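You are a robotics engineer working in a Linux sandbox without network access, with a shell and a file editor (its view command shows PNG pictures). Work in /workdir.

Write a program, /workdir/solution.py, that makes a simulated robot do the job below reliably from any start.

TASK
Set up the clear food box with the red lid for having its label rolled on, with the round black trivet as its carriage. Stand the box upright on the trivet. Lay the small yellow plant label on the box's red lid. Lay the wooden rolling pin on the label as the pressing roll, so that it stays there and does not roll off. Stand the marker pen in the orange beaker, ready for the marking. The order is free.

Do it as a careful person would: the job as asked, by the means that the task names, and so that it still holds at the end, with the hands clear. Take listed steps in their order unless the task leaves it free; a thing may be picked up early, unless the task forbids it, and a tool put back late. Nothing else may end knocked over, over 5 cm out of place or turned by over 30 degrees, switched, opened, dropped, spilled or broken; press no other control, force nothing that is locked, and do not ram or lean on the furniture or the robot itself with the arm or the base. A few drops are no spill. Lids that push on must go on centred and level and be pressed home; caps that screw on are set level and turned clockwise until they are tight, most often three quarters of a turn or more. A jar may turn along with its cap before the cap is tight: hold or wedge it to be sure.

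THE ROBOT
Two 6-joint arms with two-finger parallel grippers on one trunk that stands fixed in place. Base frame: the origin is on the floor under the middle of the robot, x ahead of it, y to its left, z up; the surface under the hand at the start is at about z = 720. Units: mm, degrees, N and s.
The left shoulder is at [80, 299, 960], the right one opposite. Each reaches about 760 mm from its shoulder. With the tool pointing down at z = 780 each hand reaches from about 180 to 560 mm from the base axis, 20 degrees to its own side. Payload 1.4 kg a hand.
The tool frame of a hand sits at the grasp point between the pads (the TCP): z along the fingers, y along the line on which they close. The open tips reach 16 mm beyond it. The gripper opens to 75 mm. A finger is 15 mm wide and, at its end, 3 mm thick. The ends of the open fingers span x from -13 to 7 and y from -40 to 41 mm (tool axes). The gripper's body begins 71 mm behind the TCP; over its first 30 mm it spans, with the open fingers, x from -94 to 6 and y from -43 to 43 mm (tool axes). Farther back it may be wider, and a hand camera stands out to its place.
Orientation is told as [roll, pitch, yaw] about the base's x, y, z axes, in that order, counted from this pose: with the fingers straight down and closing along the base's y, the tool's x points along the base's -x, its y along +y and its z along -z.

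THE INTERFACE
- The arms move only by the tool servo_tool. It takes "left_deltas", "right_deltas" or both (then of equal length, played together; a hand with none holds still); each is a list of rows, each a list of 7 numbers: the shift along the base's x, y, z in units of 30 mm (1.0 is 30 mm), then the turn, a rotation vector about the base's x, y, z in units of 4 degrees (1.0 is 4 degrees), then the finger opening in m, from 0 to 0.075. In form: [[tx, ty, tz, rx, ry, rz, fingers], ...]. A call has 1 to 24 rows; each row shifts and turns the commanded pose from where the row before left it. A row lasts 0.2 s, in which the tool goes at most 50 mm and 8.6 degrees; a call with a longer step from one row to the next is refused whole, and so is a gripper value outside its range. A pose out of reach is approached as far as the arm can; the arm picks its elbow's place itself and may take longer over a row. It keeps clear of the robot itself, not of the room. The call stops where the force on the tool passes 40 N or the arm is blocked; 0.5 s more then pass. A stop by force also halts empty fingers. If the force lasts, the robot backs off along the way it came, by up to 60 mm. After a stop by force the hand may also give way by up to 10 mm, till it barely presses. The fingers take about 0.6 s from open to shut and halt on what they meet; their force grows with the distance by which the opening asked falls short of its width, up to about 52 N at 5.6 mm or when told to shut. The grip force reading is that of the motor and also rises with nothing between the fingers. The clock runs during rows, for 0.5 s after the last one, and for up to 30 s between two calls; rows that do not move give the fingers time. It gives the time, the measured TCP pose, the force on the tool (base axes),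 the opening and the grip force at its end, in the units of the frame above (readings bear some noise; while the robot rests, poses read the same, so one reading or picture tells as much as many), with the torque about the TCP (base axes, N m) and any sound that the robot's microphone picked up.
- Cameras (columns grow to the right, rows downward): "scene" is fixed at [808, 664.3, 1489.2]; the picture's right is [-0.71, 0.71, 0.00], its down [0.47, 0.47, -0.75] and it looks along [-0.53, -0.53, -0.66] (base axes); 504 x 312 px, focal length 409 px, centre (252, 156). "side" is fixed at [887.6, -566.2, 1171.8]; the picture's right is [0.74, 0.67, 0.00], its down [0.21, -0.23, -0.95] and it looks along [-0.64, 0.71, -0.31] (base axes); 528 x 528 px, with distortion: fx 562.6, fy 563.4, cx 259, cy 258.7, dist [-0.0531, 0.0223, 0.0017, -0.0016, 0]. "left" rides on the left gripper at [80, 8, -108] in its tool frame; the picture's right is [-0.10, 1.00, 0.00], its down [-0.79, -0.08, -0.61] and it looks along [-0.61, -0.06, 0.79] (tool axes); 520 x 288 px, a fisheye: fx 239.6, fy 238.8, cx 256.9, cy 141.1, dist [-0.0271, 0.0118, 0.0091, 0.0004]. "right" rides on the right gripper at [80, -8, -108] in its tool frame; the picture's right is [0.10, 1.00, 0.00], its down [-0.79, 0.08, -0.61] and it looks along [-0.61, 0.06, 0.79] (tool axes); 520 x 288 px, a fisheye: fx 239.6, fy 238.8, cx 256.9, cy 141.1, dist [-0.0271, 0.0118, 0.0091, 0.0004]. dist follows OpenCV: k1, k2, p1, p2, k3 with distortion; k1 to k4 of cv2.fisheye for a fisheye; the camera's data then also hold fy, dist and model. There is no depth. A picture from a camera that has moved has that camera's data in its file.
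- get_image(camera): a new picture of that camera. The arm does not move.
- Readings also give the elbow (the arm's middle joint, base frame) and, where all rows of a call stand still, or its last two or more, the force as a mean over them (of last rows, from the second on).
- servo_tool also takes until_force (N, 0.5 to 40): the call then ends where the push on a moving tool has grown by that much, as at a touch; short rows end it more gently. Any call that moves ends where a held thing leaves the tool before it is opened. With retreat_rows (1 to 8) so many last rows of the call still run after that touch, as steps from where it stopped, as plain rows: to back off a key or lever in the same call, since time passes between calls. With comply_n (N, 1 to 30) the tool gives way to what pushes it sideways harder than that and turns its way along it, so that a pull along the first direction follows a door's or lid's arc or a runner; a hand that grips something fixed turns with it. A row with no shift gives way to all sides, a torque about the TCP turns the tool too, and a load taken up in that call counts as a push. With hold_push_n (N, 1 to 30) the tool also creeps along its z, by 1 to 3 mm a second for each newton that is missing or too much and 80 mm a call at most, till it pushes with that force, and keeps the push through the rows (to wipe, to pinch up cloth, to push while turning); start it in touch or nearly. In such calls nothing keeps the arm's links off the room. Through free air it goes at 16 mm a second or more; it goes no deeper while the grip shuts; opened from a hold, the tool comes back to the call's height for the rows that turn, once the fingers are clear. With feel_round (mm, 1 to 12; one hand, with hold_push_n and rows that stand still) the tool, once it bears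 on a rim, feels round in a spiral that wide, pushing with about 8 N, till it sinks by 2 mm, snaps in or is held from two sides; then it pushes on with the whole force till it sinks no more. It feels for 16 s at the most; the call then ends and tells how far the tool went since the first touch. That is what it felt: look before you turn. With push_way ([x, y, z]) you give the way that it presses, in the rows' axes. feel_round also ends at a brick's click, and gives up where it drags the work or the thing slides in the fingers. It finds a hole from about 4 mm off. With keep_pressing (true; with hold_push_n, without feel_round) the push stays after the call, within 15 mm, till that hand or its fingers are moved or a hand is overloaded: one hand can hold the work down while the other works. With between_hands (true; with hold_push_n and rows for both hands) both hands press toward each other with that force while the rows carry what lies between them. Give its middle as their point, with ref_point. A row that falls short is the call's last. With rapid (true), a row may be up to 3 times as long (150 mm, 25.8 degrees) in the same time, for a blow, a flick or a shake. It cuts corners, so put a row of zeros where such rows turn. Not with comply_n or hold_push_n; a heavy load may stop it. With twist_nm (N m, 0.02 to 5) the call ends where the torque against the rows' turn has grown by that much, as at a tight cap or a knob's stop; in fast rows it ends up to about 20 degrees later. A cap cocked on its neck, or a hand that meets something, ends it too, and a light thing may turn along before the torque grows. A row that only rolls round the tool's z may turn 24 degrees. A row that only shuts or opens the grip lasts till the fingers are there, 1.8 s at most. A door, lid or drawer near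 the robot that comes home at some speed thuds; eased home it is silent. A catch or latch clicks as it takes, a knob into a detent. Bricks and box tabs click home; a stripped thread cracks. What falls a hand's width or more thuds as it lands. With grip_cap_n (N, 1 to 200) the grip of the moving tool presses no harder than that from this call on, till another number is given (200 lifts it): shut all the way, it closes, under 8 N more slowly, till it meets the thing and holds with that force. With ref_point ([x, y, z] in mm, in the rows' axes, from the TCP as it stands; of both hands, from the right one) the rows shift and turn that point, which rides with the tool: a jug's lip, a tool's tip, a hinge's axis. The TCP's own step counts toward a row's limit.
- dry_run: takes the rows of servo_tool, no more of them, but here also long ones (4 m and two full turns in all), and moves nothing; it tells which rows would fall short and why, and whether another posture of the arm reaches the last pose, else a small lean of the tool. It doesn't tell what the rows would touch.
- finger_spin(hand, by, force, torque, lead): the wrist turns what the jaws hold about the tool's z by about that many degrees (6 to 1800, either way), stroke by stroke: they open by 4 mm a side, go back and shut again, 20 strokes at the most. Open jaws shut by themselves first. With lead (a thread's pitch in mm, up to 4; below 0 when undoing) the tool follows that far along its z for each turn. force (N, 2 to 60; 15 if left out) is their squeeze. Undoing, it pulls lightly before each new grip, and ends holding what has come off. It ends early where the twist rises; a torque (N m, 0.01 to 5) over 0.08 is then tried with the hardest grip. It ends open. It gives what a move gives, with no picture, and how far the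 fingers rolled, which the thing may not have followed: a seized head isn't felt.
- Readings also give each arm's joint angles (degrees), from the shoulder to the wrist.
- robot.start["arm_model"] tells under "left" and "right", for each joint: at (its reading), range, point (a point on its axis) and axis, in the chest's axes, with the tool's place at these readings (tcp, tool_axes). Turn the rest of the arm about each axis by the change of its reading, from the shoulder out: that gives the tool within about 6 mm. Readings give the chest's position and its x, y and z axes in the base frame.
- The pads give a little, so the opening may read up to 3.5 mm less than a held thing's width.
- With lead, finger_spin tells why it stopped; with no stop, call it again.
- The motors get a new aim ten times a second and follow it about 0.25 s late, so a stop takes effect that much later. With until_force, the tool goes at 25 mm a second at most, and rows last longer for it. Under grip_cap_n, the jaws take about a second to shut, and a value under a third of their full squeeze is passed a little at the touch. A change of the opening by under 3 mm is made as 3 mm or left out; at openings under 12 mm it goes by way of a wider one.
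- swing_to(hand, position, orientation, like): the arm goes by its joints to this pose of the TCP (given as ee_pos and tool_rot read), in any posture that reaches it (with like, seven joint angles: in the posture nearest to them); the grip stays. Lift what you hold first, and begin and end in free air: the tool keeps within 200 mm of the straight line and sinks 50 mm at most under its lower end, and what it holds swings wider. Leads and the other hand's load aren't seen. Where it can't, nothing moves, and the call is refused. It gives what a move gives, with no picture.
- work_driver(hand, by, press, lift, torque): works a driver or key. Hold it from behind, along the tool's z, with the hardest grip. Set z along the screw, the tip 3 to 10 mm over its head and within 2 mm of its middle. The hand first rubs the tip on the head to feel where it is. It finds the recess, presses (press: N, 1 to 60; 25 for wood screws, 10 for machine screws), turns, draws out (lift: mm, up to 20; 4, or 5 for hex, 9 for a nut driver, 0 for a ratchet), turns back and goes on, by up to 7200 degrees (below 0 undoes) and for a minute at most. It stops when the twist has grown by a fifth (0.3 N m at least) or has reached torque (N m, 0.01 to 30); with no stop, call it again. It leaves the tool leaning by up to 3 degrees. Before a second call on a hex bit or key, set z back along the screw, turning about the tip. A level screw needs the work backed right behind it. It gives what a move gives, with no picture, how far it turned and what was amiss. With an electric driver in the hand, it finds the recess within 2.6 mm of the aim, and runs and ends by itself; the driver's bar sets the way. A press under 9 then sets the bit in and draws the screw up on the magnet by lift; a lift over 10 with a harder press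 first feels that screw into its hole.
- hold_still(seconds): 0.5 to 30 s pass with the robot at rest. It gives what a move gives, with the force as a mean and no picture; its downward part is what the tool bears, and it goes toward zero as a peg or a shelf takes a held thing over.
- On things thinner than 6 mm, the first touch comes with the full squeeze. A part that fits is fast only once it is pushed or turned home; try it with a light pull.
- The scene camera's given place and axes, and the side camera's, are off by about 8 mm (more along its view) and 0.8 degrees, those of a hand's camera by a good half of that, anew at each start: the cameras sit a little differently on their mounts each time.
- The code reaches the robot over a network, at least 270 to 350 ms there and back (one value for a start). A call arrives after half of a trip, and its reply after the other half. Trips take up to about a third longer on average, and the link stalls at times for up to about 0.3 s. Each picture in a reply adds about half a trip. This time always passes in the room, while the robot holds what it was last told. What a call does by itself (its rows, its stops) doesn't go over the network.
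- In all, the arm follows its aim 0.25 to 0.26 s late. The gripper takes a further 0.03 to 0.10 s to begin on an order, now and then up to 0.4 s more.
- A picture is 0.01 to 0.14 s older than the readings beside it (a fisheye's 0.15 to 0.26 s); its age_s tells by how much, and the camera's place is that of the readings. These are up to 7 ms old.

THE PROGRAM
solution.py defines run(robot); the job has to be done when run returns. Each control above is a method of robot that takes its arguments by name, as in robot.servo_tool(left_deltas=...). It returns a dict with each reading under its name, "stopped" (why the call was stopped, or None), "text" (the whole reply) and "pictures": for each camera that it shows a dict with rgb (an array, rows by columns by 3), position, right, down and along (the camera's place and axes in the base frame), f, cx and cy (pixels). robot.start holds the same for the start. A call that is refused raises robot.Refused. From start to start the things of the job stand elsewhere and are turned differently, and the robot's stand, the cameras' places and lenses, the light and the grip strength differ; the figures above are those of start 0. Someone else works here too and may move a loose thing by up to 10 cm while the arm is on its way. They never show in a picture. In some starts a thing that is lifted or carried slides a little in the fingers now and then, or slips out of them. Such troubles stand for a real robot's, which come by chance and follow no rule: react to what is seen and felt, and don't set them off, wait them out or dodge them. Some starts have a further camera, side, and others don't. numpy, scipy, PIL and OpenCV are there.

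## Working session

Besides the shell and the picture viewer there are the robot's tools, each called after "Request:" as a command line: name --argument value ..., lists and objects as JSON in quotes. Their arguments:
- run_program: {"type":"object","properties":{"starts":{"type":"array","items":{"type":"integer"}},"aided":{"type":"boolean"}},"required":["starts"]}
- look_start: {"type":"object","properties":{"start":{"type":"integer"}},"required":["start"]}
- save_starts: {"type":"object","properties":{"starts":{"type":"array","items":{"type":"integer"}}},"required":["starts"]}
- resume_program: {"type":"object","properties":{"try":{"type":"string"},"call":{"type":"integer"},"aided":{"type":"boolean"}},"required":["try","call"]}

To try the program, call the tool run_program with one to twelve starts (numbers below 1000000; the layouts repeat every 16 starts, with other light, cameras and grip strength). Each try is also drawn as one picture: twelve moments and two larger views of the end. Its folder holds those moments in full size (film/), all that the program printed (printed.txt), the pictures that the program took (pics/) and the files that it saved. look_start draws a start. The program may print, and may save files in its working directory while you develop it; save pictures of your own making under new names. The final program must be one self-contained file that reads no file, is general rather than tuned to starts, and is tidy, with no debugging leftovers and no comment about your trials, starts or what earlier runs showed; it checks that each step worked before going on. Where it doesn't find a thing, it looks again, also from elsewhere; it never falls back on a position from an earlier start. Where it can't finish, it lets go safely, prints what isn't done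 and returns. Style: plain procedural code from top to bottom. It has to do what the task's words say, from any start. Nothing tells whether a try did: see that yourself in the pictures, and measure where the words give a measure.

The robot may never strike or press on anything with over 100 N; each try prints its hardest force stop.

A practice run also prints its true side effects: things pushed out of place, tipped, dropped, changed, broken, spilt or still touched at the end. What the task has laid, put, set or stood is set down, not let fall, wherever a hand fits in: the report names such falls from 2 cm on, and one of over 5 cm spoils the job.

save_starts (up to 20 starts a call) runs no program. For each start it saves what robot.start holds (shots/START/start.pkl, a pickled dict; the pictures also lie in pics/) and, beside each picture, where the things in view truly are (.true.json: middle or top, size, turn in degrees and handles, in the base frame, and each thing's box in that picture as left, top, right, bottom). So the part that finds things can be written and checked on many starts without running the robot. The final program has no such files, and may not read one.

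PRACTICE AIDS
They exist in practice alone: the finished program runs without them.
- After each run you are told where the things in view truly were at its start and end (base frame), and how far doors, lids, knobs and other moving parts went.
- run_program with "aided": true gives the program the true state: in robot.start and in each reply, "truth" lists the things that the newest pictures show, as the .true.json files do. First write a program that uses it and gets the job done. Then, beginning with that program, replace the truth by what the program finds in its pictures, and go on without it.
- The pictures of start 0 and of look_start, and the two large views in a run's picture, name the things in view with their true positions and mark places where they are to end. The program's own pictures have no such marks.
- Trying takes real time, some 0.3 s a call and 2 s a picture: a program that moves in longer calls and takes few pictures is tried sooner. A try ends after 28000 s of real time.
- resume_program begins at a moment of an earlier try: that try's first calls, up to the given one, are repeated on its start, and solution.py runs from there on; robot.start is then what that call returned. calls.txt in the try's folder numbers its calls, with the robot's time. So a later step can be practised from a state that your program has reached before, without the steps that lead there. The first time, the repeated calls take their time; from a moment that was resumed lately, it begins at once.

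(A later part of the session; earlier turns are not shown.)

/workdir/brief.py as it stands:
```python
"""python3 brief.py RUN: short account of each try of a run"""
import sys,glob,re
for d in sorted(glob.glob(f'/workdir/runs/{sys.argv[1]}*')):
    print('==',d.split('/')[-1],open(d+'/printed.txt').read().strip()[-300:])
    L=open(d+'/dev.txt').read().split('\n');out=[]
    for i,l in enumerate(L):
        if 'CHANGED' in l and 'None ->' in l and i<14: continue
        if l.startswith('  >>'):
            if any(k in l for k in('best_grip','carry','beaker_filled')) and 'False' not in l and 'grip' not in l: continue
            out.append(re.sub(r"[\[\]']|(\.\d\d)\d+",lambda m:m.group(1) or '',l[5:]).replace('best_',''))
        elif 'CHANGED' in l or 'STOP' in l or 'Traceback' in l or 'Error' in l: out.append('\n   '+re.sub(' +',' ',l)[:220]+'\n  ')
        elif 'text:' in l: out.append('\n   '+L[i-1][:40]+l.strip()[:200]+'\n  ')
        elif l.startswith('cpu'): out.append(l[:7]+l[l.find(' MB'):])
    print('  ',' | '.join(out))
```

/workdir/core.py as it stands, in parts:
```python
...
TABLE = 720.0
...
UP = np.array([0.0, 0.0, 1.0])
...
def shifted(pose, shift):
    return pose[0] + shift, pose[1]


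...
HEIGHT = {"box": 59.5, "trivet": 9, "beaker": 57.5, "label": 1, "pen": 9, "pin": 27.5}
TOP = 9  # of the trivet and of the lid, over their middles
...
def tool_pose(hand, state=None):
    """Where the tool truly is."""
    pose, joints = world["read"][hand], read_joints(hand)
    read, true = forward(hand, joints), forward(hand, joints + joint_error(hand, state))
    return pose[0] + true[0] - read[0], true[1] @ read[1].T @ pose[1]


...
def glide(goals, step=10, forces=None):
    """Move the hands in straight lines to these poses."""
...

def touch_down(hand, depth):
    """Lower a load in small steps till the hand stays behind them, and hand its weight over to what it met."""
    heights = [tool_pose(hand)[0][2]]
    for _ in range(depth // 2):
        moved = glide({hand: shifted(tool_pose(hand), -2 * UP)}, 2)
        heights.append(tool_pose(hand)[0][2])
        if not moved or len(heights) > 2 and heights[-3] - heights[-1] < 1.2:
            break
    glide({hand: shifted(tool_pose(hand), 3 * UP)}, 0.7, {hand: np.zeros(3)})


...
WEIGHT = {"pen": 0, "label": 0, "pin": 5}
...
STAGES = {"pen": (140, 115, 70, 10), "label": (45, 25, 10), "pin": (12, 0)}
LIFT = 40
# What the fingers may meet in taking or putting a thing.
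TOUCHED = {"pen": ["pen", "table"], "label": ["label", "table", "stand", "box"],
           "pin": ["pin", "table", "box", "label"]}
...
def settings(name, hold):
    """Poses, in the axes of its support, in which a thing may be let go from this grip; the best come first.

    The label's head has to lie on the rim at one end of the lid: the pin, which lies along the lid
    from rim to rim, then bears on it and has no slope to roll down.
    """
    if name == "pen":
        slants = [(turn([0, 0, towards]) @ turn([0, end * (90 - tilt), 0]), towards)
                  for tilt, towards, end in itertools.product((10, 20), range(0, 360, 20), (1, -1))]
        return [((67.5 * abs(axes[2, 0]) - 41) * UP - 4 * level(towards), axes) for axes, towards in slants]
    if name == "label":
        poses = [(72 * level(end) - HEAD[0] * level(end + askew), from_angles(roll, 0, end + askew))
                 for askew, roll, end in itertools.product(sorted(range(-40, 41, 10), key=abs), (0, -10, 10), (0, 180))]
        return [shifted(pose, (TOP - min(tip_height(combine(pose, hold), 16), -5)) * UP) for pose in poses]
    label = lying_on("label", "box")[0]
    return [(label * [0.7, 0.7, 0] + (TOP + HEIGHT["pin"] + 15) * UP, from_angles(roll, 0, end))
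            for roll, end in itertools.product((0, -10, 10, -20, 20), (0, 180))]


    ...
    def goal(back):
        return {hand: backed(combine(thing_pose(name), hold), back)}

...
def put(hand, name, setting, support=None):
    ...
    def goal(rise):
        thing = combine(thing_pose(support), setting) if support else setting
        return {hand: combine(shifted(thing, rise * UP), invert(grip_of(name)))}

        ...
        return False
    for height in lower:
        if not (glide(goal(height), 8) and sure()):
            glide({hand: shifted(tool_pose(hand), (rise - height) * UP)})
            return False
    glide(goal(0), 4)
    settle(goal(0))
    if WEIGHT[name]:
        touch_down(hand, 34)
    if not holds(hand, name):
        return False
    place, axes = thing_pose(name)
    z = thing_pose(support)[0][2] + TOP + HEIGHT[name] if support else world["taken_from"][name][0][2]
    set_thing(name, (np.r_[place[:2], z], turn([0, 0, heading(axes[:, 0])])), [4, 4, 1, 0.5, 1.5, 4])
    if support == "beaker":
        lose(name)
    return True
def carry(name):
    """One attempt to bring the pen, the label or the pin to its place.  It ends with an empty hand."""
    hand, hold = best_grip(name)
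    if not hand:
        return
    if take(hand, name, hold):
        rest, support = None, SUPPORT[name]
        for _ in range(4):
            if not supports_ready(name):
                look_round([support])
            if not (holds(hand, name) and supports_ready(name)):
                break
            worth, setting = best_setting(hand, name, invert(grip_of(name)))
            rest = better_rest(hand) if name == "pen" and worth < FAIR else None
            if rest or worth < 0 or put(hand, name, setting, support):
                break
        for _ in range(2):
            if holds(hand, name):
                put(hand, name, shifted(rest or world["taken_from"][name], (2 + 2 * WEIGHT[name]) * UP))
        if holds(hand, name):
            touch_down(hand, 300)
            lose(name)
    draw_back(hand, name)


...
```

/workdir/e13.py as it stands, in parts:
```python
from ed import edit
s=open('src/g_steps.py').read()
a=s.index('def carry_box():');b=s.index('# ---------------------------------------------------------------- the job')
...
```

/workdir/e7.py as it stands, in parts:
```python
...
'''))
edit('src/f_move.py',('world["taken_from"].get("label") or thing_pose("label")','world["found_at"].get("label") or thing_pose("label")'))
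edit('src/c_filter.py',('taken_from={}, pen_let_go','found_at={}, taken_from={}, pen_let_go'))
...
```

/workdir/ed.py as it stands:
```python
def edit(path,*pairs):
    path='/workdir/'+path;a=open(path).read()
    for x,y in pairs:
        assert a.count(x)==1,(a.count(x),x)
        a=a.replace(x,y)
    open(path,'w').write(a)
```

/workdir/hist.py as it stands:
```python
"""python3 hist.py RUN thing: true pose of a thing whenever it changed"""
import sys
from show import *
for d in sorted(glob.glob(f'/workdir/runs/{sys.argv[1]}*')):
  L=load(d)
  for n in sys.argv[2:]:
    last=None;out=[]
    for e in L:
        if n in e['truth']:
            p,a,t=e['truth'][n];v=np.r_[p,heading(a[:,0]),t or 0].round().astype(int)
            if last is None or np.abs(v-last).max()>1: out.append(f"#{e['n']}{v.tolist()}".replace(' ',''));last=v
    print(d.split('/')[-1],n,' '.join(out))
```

```bash
cd /workdir && for s in 87 93 85 95; do echo == $s; grep -A22 "best_setting \['right', 'pin'\]" runs/039_start$s/dev.txt | cut -c1-150 | sed 's/<put<g//;s/ gap.*//' ; done
```

```text
== 87
  >> best_setting ['right', 'pin'] 0s 0.9777777777777777
#355 t=529 travel<carry  24 r [535.6 -96.3 860.2] F[ 3.4  2.7 -2.2]
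#356 t=530 travel<carry  1 r [535.5 -96.3 859.9] F[-0.9  0.2 -3.8]
#362 look 2s box:0.82[0,8,0] trivet:0.84[-1,7,-1] beaker:0.87[-4,10,-1] label:0.56[1,8,0] pin*:0.39[4,2,3]
#363 t=538 glide<carry  5 r [534.  -91.6 840.1] F[-1.  -1.2 -3.5]
#369 look 2s box:0.82[0,8,0] trivet:0.78[-1,7,-1] beaker:0.87[-4,10,-1] label:0.64[1,8,0] pin*:0.60[3,4,1]
#370 t=544 glide<carry  2 r [531.8 -92.2 839.2] F[ 0.2  1.1 -6.9]
#371 t=546 glide<settle  3 r [536.4 -92.1 842. ] F[-3.  -0.8 -6.2]
#372 t=547 glide<settle  2 r [534.4 -93.8 841. ] F[ 3.9  2.2 -6.4]
#373 t=548 glide<touch_down  3 r [536.5 -92.4 841.1] F[ 2.2  2.2 -4.9]
#374 t=550 glide<touch_down  3 r [537.5 -91.8 840.1] F[ 0.3  1.1 -3.2]
#375 t=552 glide<touch_down  8 r [530.1 -93.2 836.3] F[ 0.   1.3 -3.1]
  >> put ['right', 'pin', 'box'] 6s True
  >> release pin rel [-13. -22.  45.] tilt 9 box [537. -67. 797.]
#377 t=555 grip<draw_back<draw_back<carry  6 r [535.4 -92.9 840.1] F[-0.3  0.4 -2.2]
#378 t=557 grip<draw_back<draw_back<carry  6 r [537.3 -92.3 842.4] F[-1.3 -0.7 -1.7]
#379 t=561 glide<draw_back<draw_back<carry  13 r [521.9 -92.5 905.5] F[ 4.   2.4 -0.6]
  >> carry ['pin'] 15s None
#380 t=566 travel<park<look_round  24 r [ 342.1 -343.4  996.2] F[3.8 0.  1.2]
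#386 look 2s box:0.84[-1,8,0] trivet:0.83[-1,7,-1] beaker:0.87[-4,10,-1] label:0.26[1,10,0] pin:0.53[-1,7,0]
     check pin 25s same [-1,7,0]
cpu 147.576661467 MB 311
== 93
  >> best_setting ['right', 'pin'] 0s 1.0
#353 t=531 travel<carry  22 r [547.4 -28.7 876.6] F[-8.4 -3.9 -4.9]
#359 look 2s box:0.85[7,-5,0] trivet:0.88[8,-6,-1] beaker:0.84[12,-7,-1] label:0.68[8,-6,0] pin*:0.45[7,-5,1]
#360 t=538 glide<carry  5 r [546.  -34.3 858.2] F[-0.2 -0.4 -4.8]
#366 look 2s box:0.88[7,-5,0] trivet:0.86[8,-6,-1] beaker:0.85[12,-7,-1] label:0.40[8,-6,0] pin*:0.44[7,-6,3]
#367 t=546 glide<carry  3 r [544.9 -35.  855.2] F[-10.   -6.6  -5.7]
#368 t=547 glide<settle  2 r [543.9 -36.2 850.2] F[ 3.4  2.3 -4.6]
#369 t=548 glide<settle  4 r [541.8 -38.8 851.4] F[ 7.5  3.3 -6.2]
#370 t=550 glide<settle  3 r [542.2 -36.9 852. ] F[ 0.1 -0.6 -7.7]
#371 t=551 glide<touch_down  3 r [545.7 -34.5 853.1] F[ 5.8  3.5 -5.4]
#372 t=553 glide<touch_down  3 r [547.4 -33.6 853.4] F[ 3.   0.9 -4.7]
#373 t=555 glide<touch_down  8 r [537.1 -38.1 848.3] F[-0.3 -1.2 -4.9]
  >> put ['right', 'pin', 'box'] 6s True
  >> release pin rel [-14. -32.  41.] tilt 1 box [556.  -5. 797.]
#375 t=558 grip<draw_back<draw_back<carry  6 r [545.5 -34.4 856. ] F[ 0.1 -0.  -2.2]
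#376 t=560 grip<draw_back<draw_back<carry  6 r [545.8 -34.4 856.5] F[-0.3 -0.4 -1.6]
#377 t=563 glide<draw_back<draw_back<carry  13 r [530.3 -47.1 916.1] F[4.9 3.5 1.3]
  >> carry ['pin'] 15s None
#378 t=569 travel<park<look_round  24 r [ 333.7 -331.8  995.7] F[ 2.1 -0.6 -0.9]
#379 t=570 travel<park<look_round  2 r [ 333.1 -332.7  995.6] F[ 2.3  0.3 -0.1]
#385 look 2s box:0.87[7,-6,0] trivet:0.72[8,-6,-1] beaker:0.85[12,-7,-1] label:0.36[8,-6,0] pin:0.44[5,-3,-1]
     check pin 25s same [5,-3,-1]
cpu 158.33832362 MB 332
== 85
  >> best_setting ['right', 'pin'] 0s 0.9639242443438054
#283 t=418 travel<carry  18 r [499.7 -97.1 867.7] F[-6.  -3.3 -5.1]
#289 look 2s box:0.85[-3,0,0] trivet:0.73[-2,0,-1] beaker:0.82[-1,0,-1] label:0.56[-2,-1,0] pin*:0.48[-3,-1,1]
#290 t=425 glide<carry  4 r [500.4 -98.7 851.8] F[ 0.2  0.3 -3.5]
#296 look 2s box:0.85[-3,0,0] trivet:0.76[-2,0,-1] beaker:0.84[0,0,-1] label:0.38[-2,-1,0] pin*:0.48[-3,0,0]
#297 t=433 glide<carry  3 r [499.3 -99.8 852.8] F[-4.6 -2.5 -7. ]
#298 t=434 glide<settle  3 r [ 505.5 -100.   856.5] F[-0.5  0.3 -5.1]
#299 t=436 glide<settle  3 r [ 501.7 -101.9  854.6] F[ 2.   1.  -4.9]
#300 t=437 glide<settle  2 r [504.6 -98.8 854.5] F[-3.9 -2.2 -5.9]
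#301 t=439 glide<touch_down  3 r [504.5 -98.5 850.7] F[-1.4 -0.9 -4.3]
#302 t=440 glide<touch_down  3 r [504.8 -98.3 850.4] F[-1.1 -0.9 -3.7]
#303 t=442 glide<touch_down  3 r [504.5 -98.5 848.5] F[-0.2 -0.1 -3.9]
#304 t=443 glide<touch_down  3 r [504.  -98.4 846.3] F[ 0.8  0.3 -2.9]
#305 t=445 glide<touch_down  3 r [502.6 -99.3 841.7] F[-0.3 -0.3 -2.7]
#306 t=446 glide<touch_down  3 r [ 503.1 -100.4  841. ] F[ 1.8  1.5 -0.5]
#307 t=448 glide<touch_down  3 r [ 503.1 -100.4  840.3] F[ 2.8  1.8 -0.9]
      text: ['heard: pop']
#308 t=449 glide<touch_down  3 r [ 503.3 -100.9  840. ] F[5.4 4.  1.4]
      text: ['heard: snap']
#309 t=452 glide<touch_down  8 r [ 501.6 -100.4  839.6] F[-8.9 -6.1 -1.5]
  >> put ['right', 'pin', 'box'] 6s True
  >> release pin rel [ -3. -26.  38.] tilt 12 box [505. -80. 797.]
#311 t=455 grip<draw_back<draw_back<carry  6 r [502.3 -99.  839.9] F[ 2.   1.4 -0.4]
== 95
  >> best_setting ['right', 'pin'] 0s 0.9777777777777777
#260 t=370 travel<carry  24 r [549.7 -24.8 870.9] F[ 1.2  0.9 -3.7]
#266 look 1s box:0.79[6,2,0] trivet:0.81[8,0,0] beaker:0.83[6,1,-1] label:0.72[7,-2,0] pin*:0.62[6,3,1]
#267 t=377 glide<carry  5 r [548.2 -31.7 851.4] F[-1.4 -0.2 -3.9]
#273 look 2s box:0.80[6,2,0] trivet:0.83[8,0,0] beaker:0.84[6,1,-1] label:0.72[7,-2,0] pin*:0.66[6,4,1]
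#274 t=382 glide<carry  2 r [547.1 -32.6 848.9] F[-4.9 -3.4 -4.2]
#275 t=384 glide<settle  4 r [549.2 -29.7 851.7] F[-5.1 -3.9 -4.7]
#276 t=385 glide<settle  2 r [549.8 -29.1 852.1] F[ 4.5  2.9 -5.6]
#277 t=387 glide<settle  2 r [547.  -30.8 849.9] F[ 3.7  1.9 -5.5]
#278 t=388 glide<touch_down  3 r [545.7 -31.2 845.4] F[ 1.   0.8 -4.7]
#279 t=390 glide<touch_down  3 r [545.8 -31.  843.1] F[ 0.1 -0.5 -2.6]
#280 t=391 glide<touch_down  3 r [546.  -31.7 841.8] F[-0.1  0.7 -3.1]
#281 t=393 glide<touch_down  3 r [545.7 -31.1 840.8] F[-1.9 -1.3 -3.4]
#282 t=394 glide<touch_down  3 r [546.  -31.  839.7] F[ 0.5  0.  -2.8]
#283 t=396 glide<touch_down  3 r [546.8 -30.5 839.8] F[-1.1  0.1 -2.3]
#284 t=398 glide<touch_down  8 r [543.5 -32.5 838.1] F[-5.2 -3.  -1.8]
  >> put ['right', 'pin', 'box'] 3s True
  >> release pin rel [-10. -34.  38.] tilt 9 box [554.   2. 798.]
#286 t=401 grip<draw_back<draw_back<carry  6 r [543.8 -32.7 838.5] F[-1.3 -1.  -1.4]
#287 t=403 grip<draw_back<draw_back<carry  6 r [543.8 -33.  838.6] F[-1.3 -0.9 -1.4]
#288 t=407 glide<draw_back<draw_back<carry  13 r [516.2 -50.3 884.7] F[ 4.7  2.5 -0.5]
  >> carry ['pin'] 10s None
#289 t=412 travel<park<look_round  24 r [ 334.8 -335.2  996.5] F[ 3.3 -0.5  1.3]
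```

```bash
cd /workdir && python3 - <<'E'
from ed import edit
edit('src/f_move.py',
('''def touch_down(hand, depth):
    """Lower a load in small steps till the hand stays behind them, and hand its weight over to what it met."""
    heights = [tool_pose(hand)[0][2]]
    for _ in range(depth // 2):
        moved = glide({hand: shifted(tool_pose(hand), -2 * UP)}, 2)
        heights.append(tool_pose(hand)[0][2])
        if not moved or len(heights) > 2 and heights[-3] - heights[-1] < 1.2:
            break
''','''def touch_down(hand, expected):
    """Lower a load in small steps till the hand stays behind them, and hand its weight over to what it met.

    Above the height at which the touch is expected, a short halt is only the joints' friction.
    """
    heights = [tool_pose(hand)[0][2]]
    for _ in range(int(heights[0] - expected) // 2 + 12):
        moved = glide({hand: shifted(tool_pose(hand), -2 * UP)}, 2)
        heights.append(tool_pose(hand)[0][2])
        steps = 2 if heights[-1] < expected + 5 else 5
        if not moved or len(heights) > steps and heights[-1 - steps] - heights[-1] < 1.2:
            break
'''))
edit('src/g_steps.py',
('''LIFT = 40
''','''LIFT = 40
HOVER = {"pen": 2, "label": 2, "pin": 15}  # the height from which a thing is let go, or felt down if it is heavy
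'''),
('''(TOP + HEIGHT["pin"] + 15) * UP''','''(TOP + HEIGHT[name] + HOVER[name]) * UP'''),
('''        touch_down(hand, 34)''','''        touch_down(hand, goal(-HOVER[name])[hand][0][2])'''),
('''(2 + 2 * WEIGHT[name]) * UP))''','''HOVER[name] * UP))'''),
('''            touch_down(hand, 300)''','''            touch_down(hand, TABLE + HEIGHT[name])'''),
)
E
python3 build.py dev; awk 'length>120' core.py; grep -n "touch_down" core.py
```

```text
878:def touch_down(hand, expected):
1143:        touch_down(hand, goal(-HOVER[name])[hand][0][2])
1174:            touch_down(hand, TABLE + HEIGHT[name])
```

Request:
run_program --starts '[83,84,86,88,89,92,94,96]' --aided true

```text
start 83: the program ran to its end; ended at 428 s after 300 calls; force stops 0; side effects: none; picture: runs/040_start83/film.png
truly, at the start (base frame, mm): food box middle [440.0, -252.0, 750.0], turned -90.0 degrees; trivet middle [450.0, -72.0, 729.0], turned -90.0 degrees; plant label middle [550.0, 88.0, 813.0], turned -90.0 degrees; lid middle [440.0, -252.0, 779.0], turned -90.0 degrees; rolling pin middle [286.0, -141.0, 748.0], turned -94.0 degrees; marker pen middle [356.0, 202.0, 729.0], turned -6.0 degrees; orange beaker middle [466.0, 344.0, 778.0], turned 93.0 degrees; tumbler middle [550.0, 88.0, 766.0], turned -90.0 degrees
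truly, at the end (base frame, mm): food box middle [454.0, -72.0, 768.0], turned -89.0 degrees; trivet middle [450.0, -72.0, 729.0], turned -90.0 degrees; plant label middle [454.0, -108.0, 806.0], turned -178.0 degrees; lid middle [454.0, -72.0, 797.0], turned -89.0 degrees; rolling pin middle [447.0, -103.0, 834.0], turned -90.0 degrees; marker pen middle [472.0, 356.0, 789.0], turned 65.0 degrees; orange beaker middle [467.0, 345.0, 778.0], turned 93.0 degrees; measuring jug middle [650.0, -412.0, 792.0], turned -110.0 degrees; tumbler middle [550.0, 88.0, 766.0], turned -90.0 degrees; hand scoop middle [665.0, -247.0, 741.0], turned -4.0 degrees; blue canister cap middle [759.0, 263.0, 907.0], turned -87.0 degrees
truly, parts that move: kitchen scale tare button slides from 0 (shut) to 2 (open) mm: -0 at the start, -0 to -0 on the way, -0 at the end
Done.

start 84: the program ran to its end; ended at 452 s after 322 calls; force stops 0; side effects: none; picture: runs/040_start84/film.png
truly, at the start (base frame, mm): food box middle [490.0, -207.0, 750.0], turned -90.0 degrees; trivet middle [500.0, -27.0, 729.0], turned -90.0 degrees; plant label middle [600.0, 133.0, 813.0], turned -90.0 degrees; lid middle [490.0, -207.0, 779.0], turned -90.0 degrees; rolling pin middle [350.0, -17.0, 748.0], turned -90.0 degrees; marker pen middle [439.0, 241.0, 729.0], turned 105.0 degrees; orange beaker middle [508.0, 392.0, 778.0], turned -123.0 degrees; tumbler middle [600.0, 133.0, 766.0], turned -90.0 degrees
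truly, at the end (base frame, mm): food box middle [505.0, -26.0, 768.0], turned -88.0 degrees; trivet middle [500.0, -27.0, 729.0], turned -90.0 degrees; plant label middle [506.0, -62.0, 806.0], turned -178.0 degrees; lid middle [505.0, -26.0, 797.0], turned -88.0 degrees; rolling pin middle [504.0, -56.0, 835.0], turned -89.0 degrees; marker pen middle [520.0, 404.0, 790.0], turned -140.0 degrees; orange beaker middle [508.0, 392.0, 778.0], turned -123.0 degrees; tumbler middle [600.0, 133.0, 766.0], turned -90.0 degrees; measuring jug middle [700.0, -367.0, 792.0], turned -110.0 degrees
truly, parts that move: kitchen scale tare button slides from 0 (shut) to 2 (open) mm: -0 at the start, -0 to -0 on the way, -0 at the end
Done.

start 86: the program ran to its end; ended at 535 s after 368 calls; force stops 0; side effects: none; picture: runs/040_start86/film.png
truly, at the start (base frame, mm): food box middle [440.0, -150.0, 750.0], turned -90.0 degrees; trivet middle [450.0, 30.0, 729.0], turned -90.0 degrees; plant label middle [550.0, 190.0, 813.0], turned -90.0 degrees; lid middle [440.0, -150.0, 779.0], turned -90.0 degrees; rolling pin middle [291.0, 47.0, 748.0], turned -87.0 degrees; marker pen middle [398.0, 256.0, 729.0], turned 51.0 degrees; orange beaker middle [413.0, 402.0, 778.0], turned 139.0 degrees; measuring jug middle [650.0, -310.0, 792.0], turned -110.0 degrees; hand scoop middle [665.0, -145.0, 741.0], turned -4.0 degrees; tumbler middle [550.0, 190.0, 766.0], turned -90.0 degrees; kitchen scale tare button middle [664.0, -15.0, 739.0], slid to -0.0 (shut 0.0, open 2.0)
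truly, at the end (base frame, mm): food box middle [452.0, 31.0, 768.0], turned -88.0 degrees; trivet middle [450.0, 30.0, 729.0], turned -90.0 degrees; plant label middle [452.0, -6.0, 806.0], turned -178.0 degrees; lid middle [452.0, 31.0, 797.0], turned -88.0 degrees; rolling pin middle [450.0, 5.0, 835.0], turned -88.0 degrees; marker pen middle [427.0, 413.0, 790.0], turned -142.0 degrees; orange beaker middle [413.0, 402.0, 778.0], turned 139.0 degrees; tumbler middle [550.0, 190.0, 766.0], turned -90.0 degrees; measuring jug middle [650.0, -310.0, 792.0], turned -110.0 degrees; blue canister cap middle [759.0, 365.0, 907.0], turned -87.0 degrees
truly, parts that move: kitchen scale tare button slides from 0 (shut) to 2 (open) mm: -0 at the start, -0 to -0 on the way, -0 at the end
Done.

start 88: the program ran to its end; ended at 443 s after 300 calls; force stops 0; side effects: none; picture: runs/040_start88/film.png
truly, at the start (base frame, mm): food box middle [490.0, -176.0, 750.0], turned -90.0 degrees; trivet middle [500.0, 4.0, 729.0], turned -90.0 degrees; plant label middle [600.0, 164.0, 813.0], turned -90.0 degrees; lid middle [490.0, -176.0, 779.0], turned -90.0 degrees; rolling pin middle [350.0, 14.0, 748.0], turned -90.0 degrees; marker pen middle [455.0, 304.0, 729.0], turned -116.0 degrees; orange beaker middle [638.0, 279.0, 778.0], turned 176.0 degrees; measuring jug middle [700.0, -337.0, 792.0], turned -110.0 degrees; hand scoop middle [715.0, -171.0, 741.0], turned -4.0 degrees; tumbler middle [600.0, 164.0, 766.0], turned -90.0 degrees; kitchen scale tare button middle [714.0, -41.0, 739.0], slid to -0.0 (shut 0.0, open 2.0)
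truly, at the end (base frame, mm): food box middle [504.0, 3.0, 768.0], turned -85.0 degrees; trivet middle [500.0, 4.0, 729.0], turned -90.0 degrees; plant label middle [505.0, -34.0, 806.0], turned -177.0 degrees; lid middle [504.0, 3.0, 797.0], turned -85.0 degrees; rolling pin middle [515.0, -23.0, 834.0], turned -86.0 degrees; marker pen middle [653.0, 286.0, 790.0], turned -164.0 degrees; orange beaker middle [638.0, 279.0, 778.0], turned 176.0 degrees; measuring jug middle [700.0, -337.0, 792.0], turned -110.0 degrees; tumbler middle [600.0, 164.0, 766.0], turned -90.0 degrees
truly, parts that move: kitchen scale tare button slides from 0 (shut) to 2 (open) mm: -0 at the start, -0 to -0 on the way, -0 at the end
Done.

start 89: the program ran to its end; ended at 584 s after 347 calls; force stops 0; side effects: none; picture: runs/040_start89/film.png
truly, at the start (base frame, mm): food box middle [440.0, -147.0, 750.0], turned -90.0 degrees; trivet middle [453.0, 48.0, 729.0], turned 1.0 degrees; plant label middle [550.0, 193.0, 813.0], turned -90.0 degrees; lid middle [440.0, -147.0, 779.0], turned -90.0 degrees; rolling pin middle [294.0, 59.0, 748.0], turned 89.0 degrees; marker pen middle [431.0, 263.0, 729.0], turned 82.0 degrees; orange beaker middle [457.0, 422.0, 778.0], turned 93.0 degrees; measuring jug middle [650.0, -307.0, 792.0], turned -110.0 degrees; hand scoop middle [665.0, -142.0, 741.0], turned -4.0 degrees; tumbler middle [550.0, 193.0, 766.0], turned -90.0 degrees; kitchen scale tare button middle [664.0, -12.0, 739.0], slid to -0.0 (shut 0.0, open 2.0)
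truly, at the end (base frame, mm): food box middle [458.0, 50.0, 768.0], turned -88.0 degrees; trivet middle [453.0, 48.0, 729.0], turned 1.0 degrees; plant label middle [459.0, 14.0, 806.0], turned -178.0 degrees; lid middle [458.0, 50.0, 797.0], turned -88.0 degrees; rolling pin middle [461.0, 23.0, 835.0], turned 92.0 degrees; marker pen middle [461.0, 437.0, 790.0], turned -117.0 degrees; orange beaker middle [457.0, 422.0, 778.0], turned 93.0 degrees; tumbler middle [550.0, 193.0, 766.0], turned -90.0 degrees; measuring jug middle [650.0, -307.0, 792.0], turned -110.0 degrees; blue canister cap middle [759.0, 368.0, 907.0], turned -87.0 degrees; hand scoop middle [665.0, -142.0, 741.0], turned -4.0 degrees
truly, parts that move: kitchen scale tare button slides from 0 (shut) to 2 (open) mm: -0 at the start, -0 to -0 on the way, -0 at the end
Done.

start 92: the program ran to its end; ended at 510 s after 382 calls; force stops 0; side effects: none; picture: runs/040_start92/film.png
truly, at the start (base frame, mm): food box middle [440.0, -138.0, 750.0], turned -90.0 degrees; trivet middle [450.0, 42.0, 729.0], turned -90.0 degrees; plant label middle [550.0, 202.0, 813.0], turned -90.0 degrees; lid middle [440.0, -138.0, 779.0], turned -90.0 degrees; rolling pin middle [300.0, 52.0, 748.0], turned -90.0 degrees; marker pen middle [423.0, 258.0, 729.0], turned -13.0 degrees; orange beaker middle [450.0, 366.0, 778.0], turned -131.0 degrees; measuring jug middle [650.0, -299.0, 792.0], turned -110.0 degrees; hand scoop middle [665.0, -133.0, 741.0], turned -4.0 degrees; tumbler middle [550.0, 202.0, 766.0], turned -90.0 degrees; kitchen scale tare button middle [664.0, -3.0, 739.0], slid to -0.0 (shut 0.0, open 2.0)
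truly, at the end (base frame, mm): food box middle [452.0, 39.0, 768.0], turned -87.0 degrees; trivet middle [451.0, 42.0, 729.0], turned -90.0 degrees; plant label middle [455.0, 4.0, 806.0], turned -177.0 degrees; lid middle [452.0, 39.0, 797.0], turned -87.0 degrees; rolling pin middle [461.0, 13.0, 834.0], turned -88.0 degrees; marker pen middle [472.0, 226.0, 729.0], turned -57.0 degrees; orange beaker middle [450.0, 366.0, 778.0], turned -131.0 degrees; tumbler middle [550.0, 202.0, 766.0], turned -90.0 degrees; measuring jug middle [650.0, -299.0, 792.0], turned -110.0 degrees; blue canister cap middle [759.0, 377.0, 907.0], turned -87.0 degrees
truly, parts that move: kitchen scale tare button slides from 0 (shut) to 2 (open) mm: -0 at the start, -0 to -0 on the way, -0 at the end
Not done: the marker pen does not stand in the beaker

start 94: the program ran to its end; ended at 403 s after 293 calls; force stops 0; side effects: none; picture: runs/040_start94/film.png
truly, at the start (base frame, mm): food box middle [440.0, -148.0, 750.0], turned -90.0 degrees; trivet middle [450.0, 32.0, 729.0], turned -90.0 degrees; plant label middle [550.0, 192.0, 813.0], turned -90.0 degrees; lid middle [440.0, -148.0, 779.0], turned -90.0 degrees; rolling pin middle [317.0, -49.0, 748.0], turned -90.0 degrees; marker pen middle [312.0, 235.0, 729.0], turned 146.0 degrees; orange beaker middle [447.0, 361.0, 778.0], turned 111.0 degrees; measuring jug middle [650.0, -308.0, 792.0], turned -110.0 degrees; hand scoop middle [665.0, -143.0, 741.0], turned -4.0 degrees; tumbler middle [550.0, 192.0, 766.0], turned -90.0 degrees; kitchen scale tare button middle [664.0, -13.0, 739.0], slid to -0.0 (shut 0.0, open 2.0)
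truly, at the end (base frame, mm): food box middle [448.0, 31.0, 768.0], turned -89.0 degrees; trivet middle [450.0, 32.0, 729.0], turned -90.0 degrees; plant label middle [446.0, -8.0, 806.0], turned -179.0 degrees; lid middle [448.0, 31.0, 797.0], turned -89.0 degrees; rolling pin middle [444.0, 1.0, 834.0], turned -89.0 degrees; marker pen middle [460.0, 351.0, 790.0], turned 139.0 degrees; orange beaker middle [447.0, 361.0, 778.0], turned 111.0 degrees; tumbler middle [550.0, 192.0, 766.0], turned -90.0 degrees; measuring jug middle [650.0, -308.0, 792.0], turned -110.0 degrees; blue canister cap middle [759.0, 368.0, 907.0], turned -87.0 degrees
truly, parts that move: kitchen scale tare button slides from 0 (shut) to 2 (open) mm: -0 at the start, -0 to -0 on the way, -0 at the end
Done.

start 96: the program ran to its end; ended at 389 s after 290 calls; force stops 0; side effects: none; picture: runs/040_start96/film.png
truly, at the start (base frame, mm): food box middle [440.0, -119.0, 750.0], turned -90.0 degrees; trivet middle [450.0, 61.0, 729.0], turned -90.0 degrees; plant label middle [550.0, 221.0, 813.0], turned -90.0 degrees; lid middle [440.0, -119.0, 779.0], turned -90.0 degrees; rolling pin middle [282.0, 130.0, 748.0], turned 93.0 degrees; marker pen middle [425.0, 305.0, 729.0], turned 90.0 degrees; orange beaker middle [422.0, 479.0, 778.0], turned -23.0 degrees; measuring jug middle [650.0, -279.0, 792.0], turned -110.0 degrees; hand scoop middle [665.0, -114.0, 741.0], turned -4.0 degrees; tumbler middle [550.0, 221.0, 766.0], turned -90.0 degrees; kitchen scale tare button middle [664.0, 16.0, 739.0], slid to -0.0 (shut 0.0, open 2.0)
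truly, at the end (base frame, mm): food box middle [452.0, 61.0, 768.0], turned -91.0 degrees; trivet middle [450.0, 61.0, 729.0], turned -90.0 degrees; plant label middle [452.0, 24.0, 806.0], turned 180.0 degrees; lid middle [452.0, 61.0, 797.0], turned -91.0 degrees; rolling pin middle [456.0, 35.0, 835.0], turned 89.0 degrees; marker pen middle [434.0, 491.0, 790.0], turned -143.0 degrees; orange beaker middle [423.0, 480.0, 778.0], turned -23.0 degrees; tumbler middle [550.0, 221.0, 766.0], turned -90.0 degrees; measuring jug middle [650.0, -279.0, 792.0], turned -110.0 degrees; blue canister cap middle [759.0, 397.0, 907.0], turned -87.0 degrees
truly, parts that move: kitchen scale tare button slides from 0 (shut) to 2 (open) mm: -0 at the start, -0 to -0 on the way, -0 at the end
Done.
```

```bash
cd /workdir && python3 brief.py 040 | cut -c1-1500; python3 hist.py 040_start92 pen; head -75 runs/040_start92/dev.txt | cut -c1-210
```

```text
== 040_start83 Done.
   grip pen 1s left | take left, pen 6s True | setting left, pen 0s 0.81 | put left, pen, beaker 8s True | grip label 0s left | take left, label 6s True | setting left, label 0s 0.93 | put left, label, box 6s True | release label rel   0. -36.  17. tilt 10 box 454. -72. 797. | grip pin 0s right | take right, pin 6s True | setting right, pin 0s 0.97 | put right, pin, box 3s True | release pin rel  -4. -31.  38. tilt 10 box 454. -73. 797. | cpu 85. MB 305
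== 040_start84 Done.
   grip pen 1s left | 
    check pen 3s CHANGED [441.6 242.4 729.1] -> [468. 151.9 729. ] [2,1,0]
   | take left, pen 6s False | grip pen 1s left | take left, pen 6s True | setting left, pen 0s 0.68 | put left, pen, beaker 7s True | grip label 0s left | take left, label 6s True | setting left, label 0s 0.95 | put left, label, box 7s True | release label rel   1. -36.  16. tilt 10 box 504. -26. 797. | grip pin 0s right | take right, pin 6s True | setting right, pin 0s 0.93 | put right, pin, box 4s True | release pin rel  -2. -30.  38. tilt 20 box 505. -26. 797. | cpu 97. MB 302
== 040_start86 Done.
   grip pen 1s left | take left, pen 7s True | setting left, pen 0s 0.41 | better_rest left 4s 392.6 255.7 729.1 | put left, pen 5s True | grip pen 2s left | take left, pen 6s True | setting left, pen 0s 0.85 | put left, pen, beaker 8s True | grip label 0s left | take left, label 18s True | setting left, label 0s 0.99 | put left, label, box 6s True | release label rel   0. -36.  16. tilt 1 box 452.  31. 797. | grip pin 0s right | take right, pin 6s True | setting right, pin 0s 0.93 | put right, pin, box 5s True | release pin rel  -2. -26.  37. tilt 19 box 452.  31. 798. | cpu 119 MB 320
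== 040_start88 Done.
   grip pen 2s left | take left, pen 7s True | setting left, pen 0s 0.86 | 
    check pen 0s CHANGED [655. 276.9 916.4] -> [645.7 275.4 915.1] [14,0,-1]
   | put left, pen, beaker 13s True | grip label 0s left | take left, label 7s True | setting left, label 0s 0.95 | put left, label, box 8s True | release label rel   1. -38.  16. tilt 11 box 504.   4. 797. | grip pin 0s right | take right, pin 7s True | setting right, pin 0s 0.94 | put right, pin, box 5s True | release pin rel   8. -26.  38. tilt 9 box 504.   3. 797. | cpu 109 MB 312
== 040_start89 Done.
   grip pen 1s left | take left, pen 6s True | setting left, pen 0s 0.83 | put left, pen, beaker 8s True | grip label 0s left | take left, label 18s True | setting left, label 0s 0.99 | put left, label, box 7s True | release label rel   2. -36.  18. tilt 0 box 457.  50. 797. | grip pin 0s right | take right, pin 50s True | setting right, pin 0s 0.93 | 
   #260 t=412 travel<put<g<carry 23 r [285.2 81.6 910. ] F[-0.1 -0.7 -0.1] gap 0.0 g37 STOP stopped in row 7 (right hand): the held thing left the tool; the commanded pose is now the measured one 
   | 
   #260 t=412 travel<put<g<carry  23 r [285text: ['heard: thud']
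   | put right, pin, box 0s False | 
    check pin 4s CHANGED None -> [289.9 58.6 748. ] [-8,-5,0]
   | grip pin 0s right | take right, pin 52s True | setting right, pin 0s 0.93 | put right, pin, box 5s True | release pin rel   2. -28.  38. tilt 3 box 458.  50. 797. | cpu 201 MB 311
== 040_start92 Not done: the marker pen does not stand in the beaker
   grip pen 2s left | take left, pen 6s True | setting left, pen 0s -0.47 | better_rest left 5s 380.9 261.9 729.3 | put left, pen 6s True | grip pen 2s left | 
    check pen 3s CHANGED [380.6 260.8 729.4] -> [471.5 228.5 728.7] [-1,2,0]
   | take left, pen 6s False | grip pen 3s None | grip pen 3s None | grip pen 3s None | grip pen 3s None | grip pen 3s None | grip pen 3s None | grip label 0s left | take left, label 6s True | setting left, label 0s 0.99 | put left, label, box 7s True | release label rel   3. -37.  15. tilt 1 box 452.  40. 797. | grip pin 0s right | take right, pin 7s True | setting right, pin 0s 0.92 | 
   #296 t=388 travel<put<g<carry 23 r [310. 54.8 901.9] F[ 0.2 1.2 -0.2] gap 0.0 g43 STOP stopped in row 6 (right hand): the held thing left the tool; the commanded pose is now the measured one 
   | put right, pin, box 0s False | 
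    check pin 4s CHANGED None -> [319.4 65.9 747.8] [2,4,0]
   | grip pin 0s right | take right, pin 7s True | setting right, pin 0s 1.0 | put right, pin, box 6s True | release pin rel   5. -27.  38. tilt 63 box 452.  39. 797. | cpu 143 MB 340
== 040_start94 Done.
   grip pen 2s left | take left, pen 7s True | setting left, pen 0s 0.90 | put left, pen, beaker 11s True | grip label 0s left | take left, label 6s True | setting left, label 0s 0.99 | put left, label, box 6s True | release label rel  -1. -40.  13. tilt 1 box 447.  32. 797. | grip pin 0s right | take right, pin 6s True | setting right, pin 0s 0.97 | put right, pin, box 5s True | release pin rel   0. -30.  38. tilt 9 box 448.  31. 797. | cpu 77. MB 314
== 040_start96 Done.
   grip pen 1s left | take left, pen 6s True | setting left, pen 0s 0.83 | put left, pen, beaker 8s True | grip label 0s left | take left, label 6s True | setting left, label 0s 0.99 | put left, label, box 7s True | release label rel   0. -38.  15. tilt 1 box 452.  62. 797. | grip pin 0s left | take left, pin 6s True | setting left, pin 0s 0.93 | put left, pin, box 5s True | release pin rel   3. -26.  38. tilt 20 box 452.  61. 797. | cpu 87. MB 310
040_start92 pen #8[423,258,729,-13,0] #41[422,258,769,-13,0] #48[381,255,771,-60,1] #55[379,258,749,-60,1] #62[381,259,741,-60,1] #73[381,258,729,-60,0] #87[472,226,729,-57,0]
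#1 t=3 travel<park<look_round  13 l [339.3 340.2 990. ] F[ 2.1 -0.3  1.2] gap 75.1 g0  
#2 t=7 travel<park<look_round  13 r [ 338.8 -339.8  990.4] F[3.6 0.  2.4] gap 75.1 g0  
#8 look 1s 
     check trivet 0s CHANGED None -> [443.7  38.  729. ] [-6,-4,0]
     check box 1s CHANGED None -> [ 437.4 -133.7  779.8] [-3,4,1]
     check beaker 0s CHANGED None -> [446.2 369.4 777.5] [-4,3,-1]
     check pin 4s CHANGED None -> [299.1  55.5 747.8] [-1,4,0]
     check label 3s CHANGED None -> [549.5 204.2 813. ] [0,2,0]
     check pen 3s CHANGED None -> [420.5 262.2 729.3] [-3,4,0]
  >> best_grip ['pen'] 2s left
#9 t=27 travel<take<g<carry  11 l [345.9 260.2 824.6] F[-0.6  0.9  2.1] gap 31.9 g0  
#15 look 2s box:0.95[0,4,1] trivet:0.84[0,1,-1] beaker:0.86[-1,3,-1] label:0.98[0,2,0] pen:0.90[-2,4,0] pin:0.75[0,3,0]
#16 t=34 glide<take<g<carry  9 l [361.4 264.1 772.6] F[-2.1 -0.7  1.4] gap 31.9 g0  
#22 look 1s box:0.94[0,4,1] trivet:0.84[0,1,0] beaker:0.80[-1,3,-1] label:0.99[0,2,0] pen:0.89[-2,4,0] pin:0.77[0,4,0]
#23 t=40 glide<take<g<carry  7 l [366.9 270.4 745.7] F[-0.8 -0.8  2.1] gap 31.9 g0  
#29 look 2s box:0.93[0,4,1] trivet:0.82[1,1,0] beaker:0.83[-1,3,-1] label:0.99[0,2,0] pen:0.81[-2,4,0] pin:0.78[0,4,0]
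#30 t=45 glide<take<g<carry  3 l [371.2 270.4 740.9] F[-2.3  0.   1.9] gap 31.9 g0  
#31 t=47 glide<settle<take<g  3 l [370.9 270.5 740.6] F[-3.7  1.5  1.5] gap 31.9 g0  
#32 t=48 glide<settle<take<g  3 l [368.2 270.5 740.3] F[ 2.2 -0.6 -1.5] gap 31.9 g0  
#33 t=51 grip<take<g<carry {'grip_cap_n': 30} 6 l [365.3 270.2 740.4] F[ 0.8 -0.3 -0.7] gap 15.7 g27  
#34 t=53 exert<take<g<carry  8 l [365.3 270.2 740.5] F[ 0.2 -0.3 -0.2] gap 15.7 g27  
#35 t=55 glide<take<g<carry  7 l [365.4 270.2 780.8] F[-0.2 -0.2 -3.3] gap 15.7 g27  
#41 look 2s box:0.92[1,4,1] trivet:0.87[1,1,0] beaker:0.75[-1,2,-1] label:1.00[0,2,0] pen*:0.78[-3,4,0] pin:0.78[0,4,0]
  >> take ['left', 'pen'] 6s True
  >> best_setting ['left', 'pen'] 0s -0.4739696016049906
  >> better_rest ['left'] 5s [380.9 261.9 729.3]
#42 t=69 travel<put<g<carry  18 l [353.2 304.6 783.2] F[ 1.9 -0.8 -1.8] gap 15.7 g27  
#48 look 2s box:0.94[0,4,1] trivet:0.84[0,0,0] beaker:0.79[-2,2,-1] label:1.00[0,1,0] pen*:0.82[-1,5,0] pin:0.77[0,3,0]
#49 t=75 glide<put<g<carry  5 l [351.3 307.4 761.7] F[-0.7 -1.7  1.6] gap 15.7 g27  
#55 look 2s box:0.94[0,3,1] trivet:0.86[0,0,0] beaker:0.77[-2,2,-1] label:0.99[-1,1,0] pen*:0.85[0,5,0] pin:0.78[0,3,0]
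#56 t=81 glide<put<g<carry  3 l [352.5 307.7 753.3] F[-0.8 -0.2  1.9] gap 15.7 g26  
#62 look 2s box:0.95[0,3,1] trivet:0.87[0,0,0] beaker:0.79[-3,2,-1] label:1.00[-1,1,0] pen*:0.90[-1,4,0] pin:0.76[0,3,0]
#63 t=88 glide<put<g<carry  5 l [353.  307.3 743.7] F[ 1.3 -0.6 -0.1] gap 15.7 g26  
  >> put ['left', 'pen'] 6s True
#64 t=90 grip<draw_back<draw_back<carry  6 l [353.  307.2 743.5] F[ 0.6 -0.2  1.3] gap 20.8 g0  
#65 t=92 grip<draw_back<draw_back<carry  6 l [352.9 307.1 743.3] F[-1.4 -0.6  1.7] gap 31.6 g0  
#66 t=95 glide<draw_back<draw_back<carry  13 l [341.5 313.8 803.1] F[ 0.  -1.7 -2.6] gap 31.6 g0  
  >> carry ['pen'] 19s None
#67 t=98 travel<park<look_round  12 l [343.4 337.7 993.6] F[ 1.5 -0.2 -1.2] gap 31.6 g0  
#73 look 2s box:0.93[0,3,1] trivet:0.91[0,1,0] beaker:0.88[-2,2,-1] label:0.99[-1,2,0] pen:0.85[-1,5,0] pin:0.87[0,3,0]
  >> best_grip ['pen'] 2s left
#74 t=108 travel<take<g<carry  15 l [404.6 191.3 829.7] F[-4.3  1.8  0.8] gap 31.6 g0  
#80 look 1s box:0.92[1,3,1] trivet:0.81[0,0,0] beaker:0.82[-2,2,-1] label:0.98[0,1,0] pen:0.72[-1,3,0] pin:0.79[1,2,0]
#81 t=115 glide<take<g<carry  10 l [401.6 203.4 773. ] F[0.1 0.4 0.9] gap 31.6 g0  
#87 look 2s box:0.93[1,2,1] trivet:0.86[1,-1,0] beaker:0.82[-1,1,-1] label:0.97[0,1,0] pen:0.07[-91,35,0] pin:0.78[1,1,0]
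     check pen 3s CHANGED [380.6 260.8 729.4] -> [471.5 228.5 728.7] [-1,2,0]
  >> take ['left', 'pen'] 6s False
#88 t=125 glide<draw_back<draw_back<carry  13 l [400.5 188.2 830. ] F[-0.1 -0.1 -1.2] gap 31.6 g0  
  >> carry ['pen'] 7s None
#89 t=129 travel<park<look_round  15 l [341.8 336.5 993.3] F[ 2.3 -0.9  0.9] gap 31.6 g0  
#95 look 2s box:0.94[1,2,1] trivet:0.90[0,0,0] beaker:0.88[-1,1,-1] label:1.00[0,1,0] pen:0.86[0,3,0] pin:0.87[1,2,0]
  >> best_grip ['pen'] 3s None
  >> carry ['pen'] 3s None
#99 look 1s box:0.95[1,2,1] trivet:0.91[0,0,0] beaker:0.88[-1,2,-1] label:1.00[0,1,0] pen:0.87[0,3,0] pin:0.86[1,2,0]
  >> best_grip ['pen'] 3s None
  >> carry ['pen'] 3s None
#103 look 1s box:0.95[1,2,1] trivet:0.90[0,0,0] beaker:0.88[-1,2,-1] label:1.00[0,1,0] pen:0.88[0,4,0] pin:0.88[1,2,0]
  >> best_grip ['pen'] 3s None
  >> carry ['pen'] 3s None
#107 look 1s box:0.95[1,2,1] trivet:0.91[1,0,-1] beaker:0.87[-1,2,-1] label:1.00[1,1,0] pen:0.87[0,4,0] pin:0.88[1,2,0]
  >> best_grip ['pen'] 3s None
  >> carry ['pen'] 3s None
#111 look 1s box:0.95[1,2,1] trivet:0.91[1,1,-1] beaker:0.89[-1,2,-1] label:1.00[1,1,0] pen:0.88[1,4,0] pin:0.87[1,2,0]
  >> best_grip ['pen'] 3s None
  >> carry ['pen'] 3s None
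#115 look 1s box:0.95[1,2,1] trivet:0.91[1,1,-1] beaker:0.89[-1,2,-1] label:1.00[1,2,0] pen:0.86[1,4,0] pin:0.88[1,2,0]
  >> best_grip ['pen'] 3s None
  >> carry ['pen'] 3s None
#119 look 1s box:0.95[1,2,1] trivet:0.92[1,1,-1] beaker:0.89[-1,2,-1] label:1.00[1,2,0] pen:0.87[1,4,0] pin:0.88[1,2,0]
#120 t=174 travel<<genexpr><carry_box<g  23 l [384.5   3.  862.8] F[0.  0.4 0.8] gap 0.0 g0  
#121 t=177 travel<<genexpr><carry_box<g  13 r [ 385.9 -275.9  853.9] F[-1.3  0.3  1.2] gap 0.0 g43  
#127 look 1s box:0.89[2,2,1] trivet:0.79[1,1,-1] beaker:0.84[-1,2,-1] label:0.84[1,2,0] pen:0.78[0,4,0] pin:0.71[1,1,0]
#128 t=184 glide<carry_box<g  11 l [419.6 -25.9 814.8] F[-3.8  2.6  0.6] gap 0.0 g0 | r [ 417.8 -250.6  803.9] F[-3.8 -1.1  0.5] gap 0.0 g43  
#134 look 2s box:0.84[2,2,1] trivet:0.73[1,1,-1] beaker:0.86[-1,2,-1] label:0.90[1,2,0] pen:0.76[1,4,0] pin:0.74[1,1,0]
#135 t=190 glide<carry_box<g  8 l [435.  -39.  789.2] F[-3.8  1.7  1.6] gap 0.0 g0 | r [ 435.7 -238.2  777. ] F[-3.3 -0.1  1.9] gap 0.0 g43  
```

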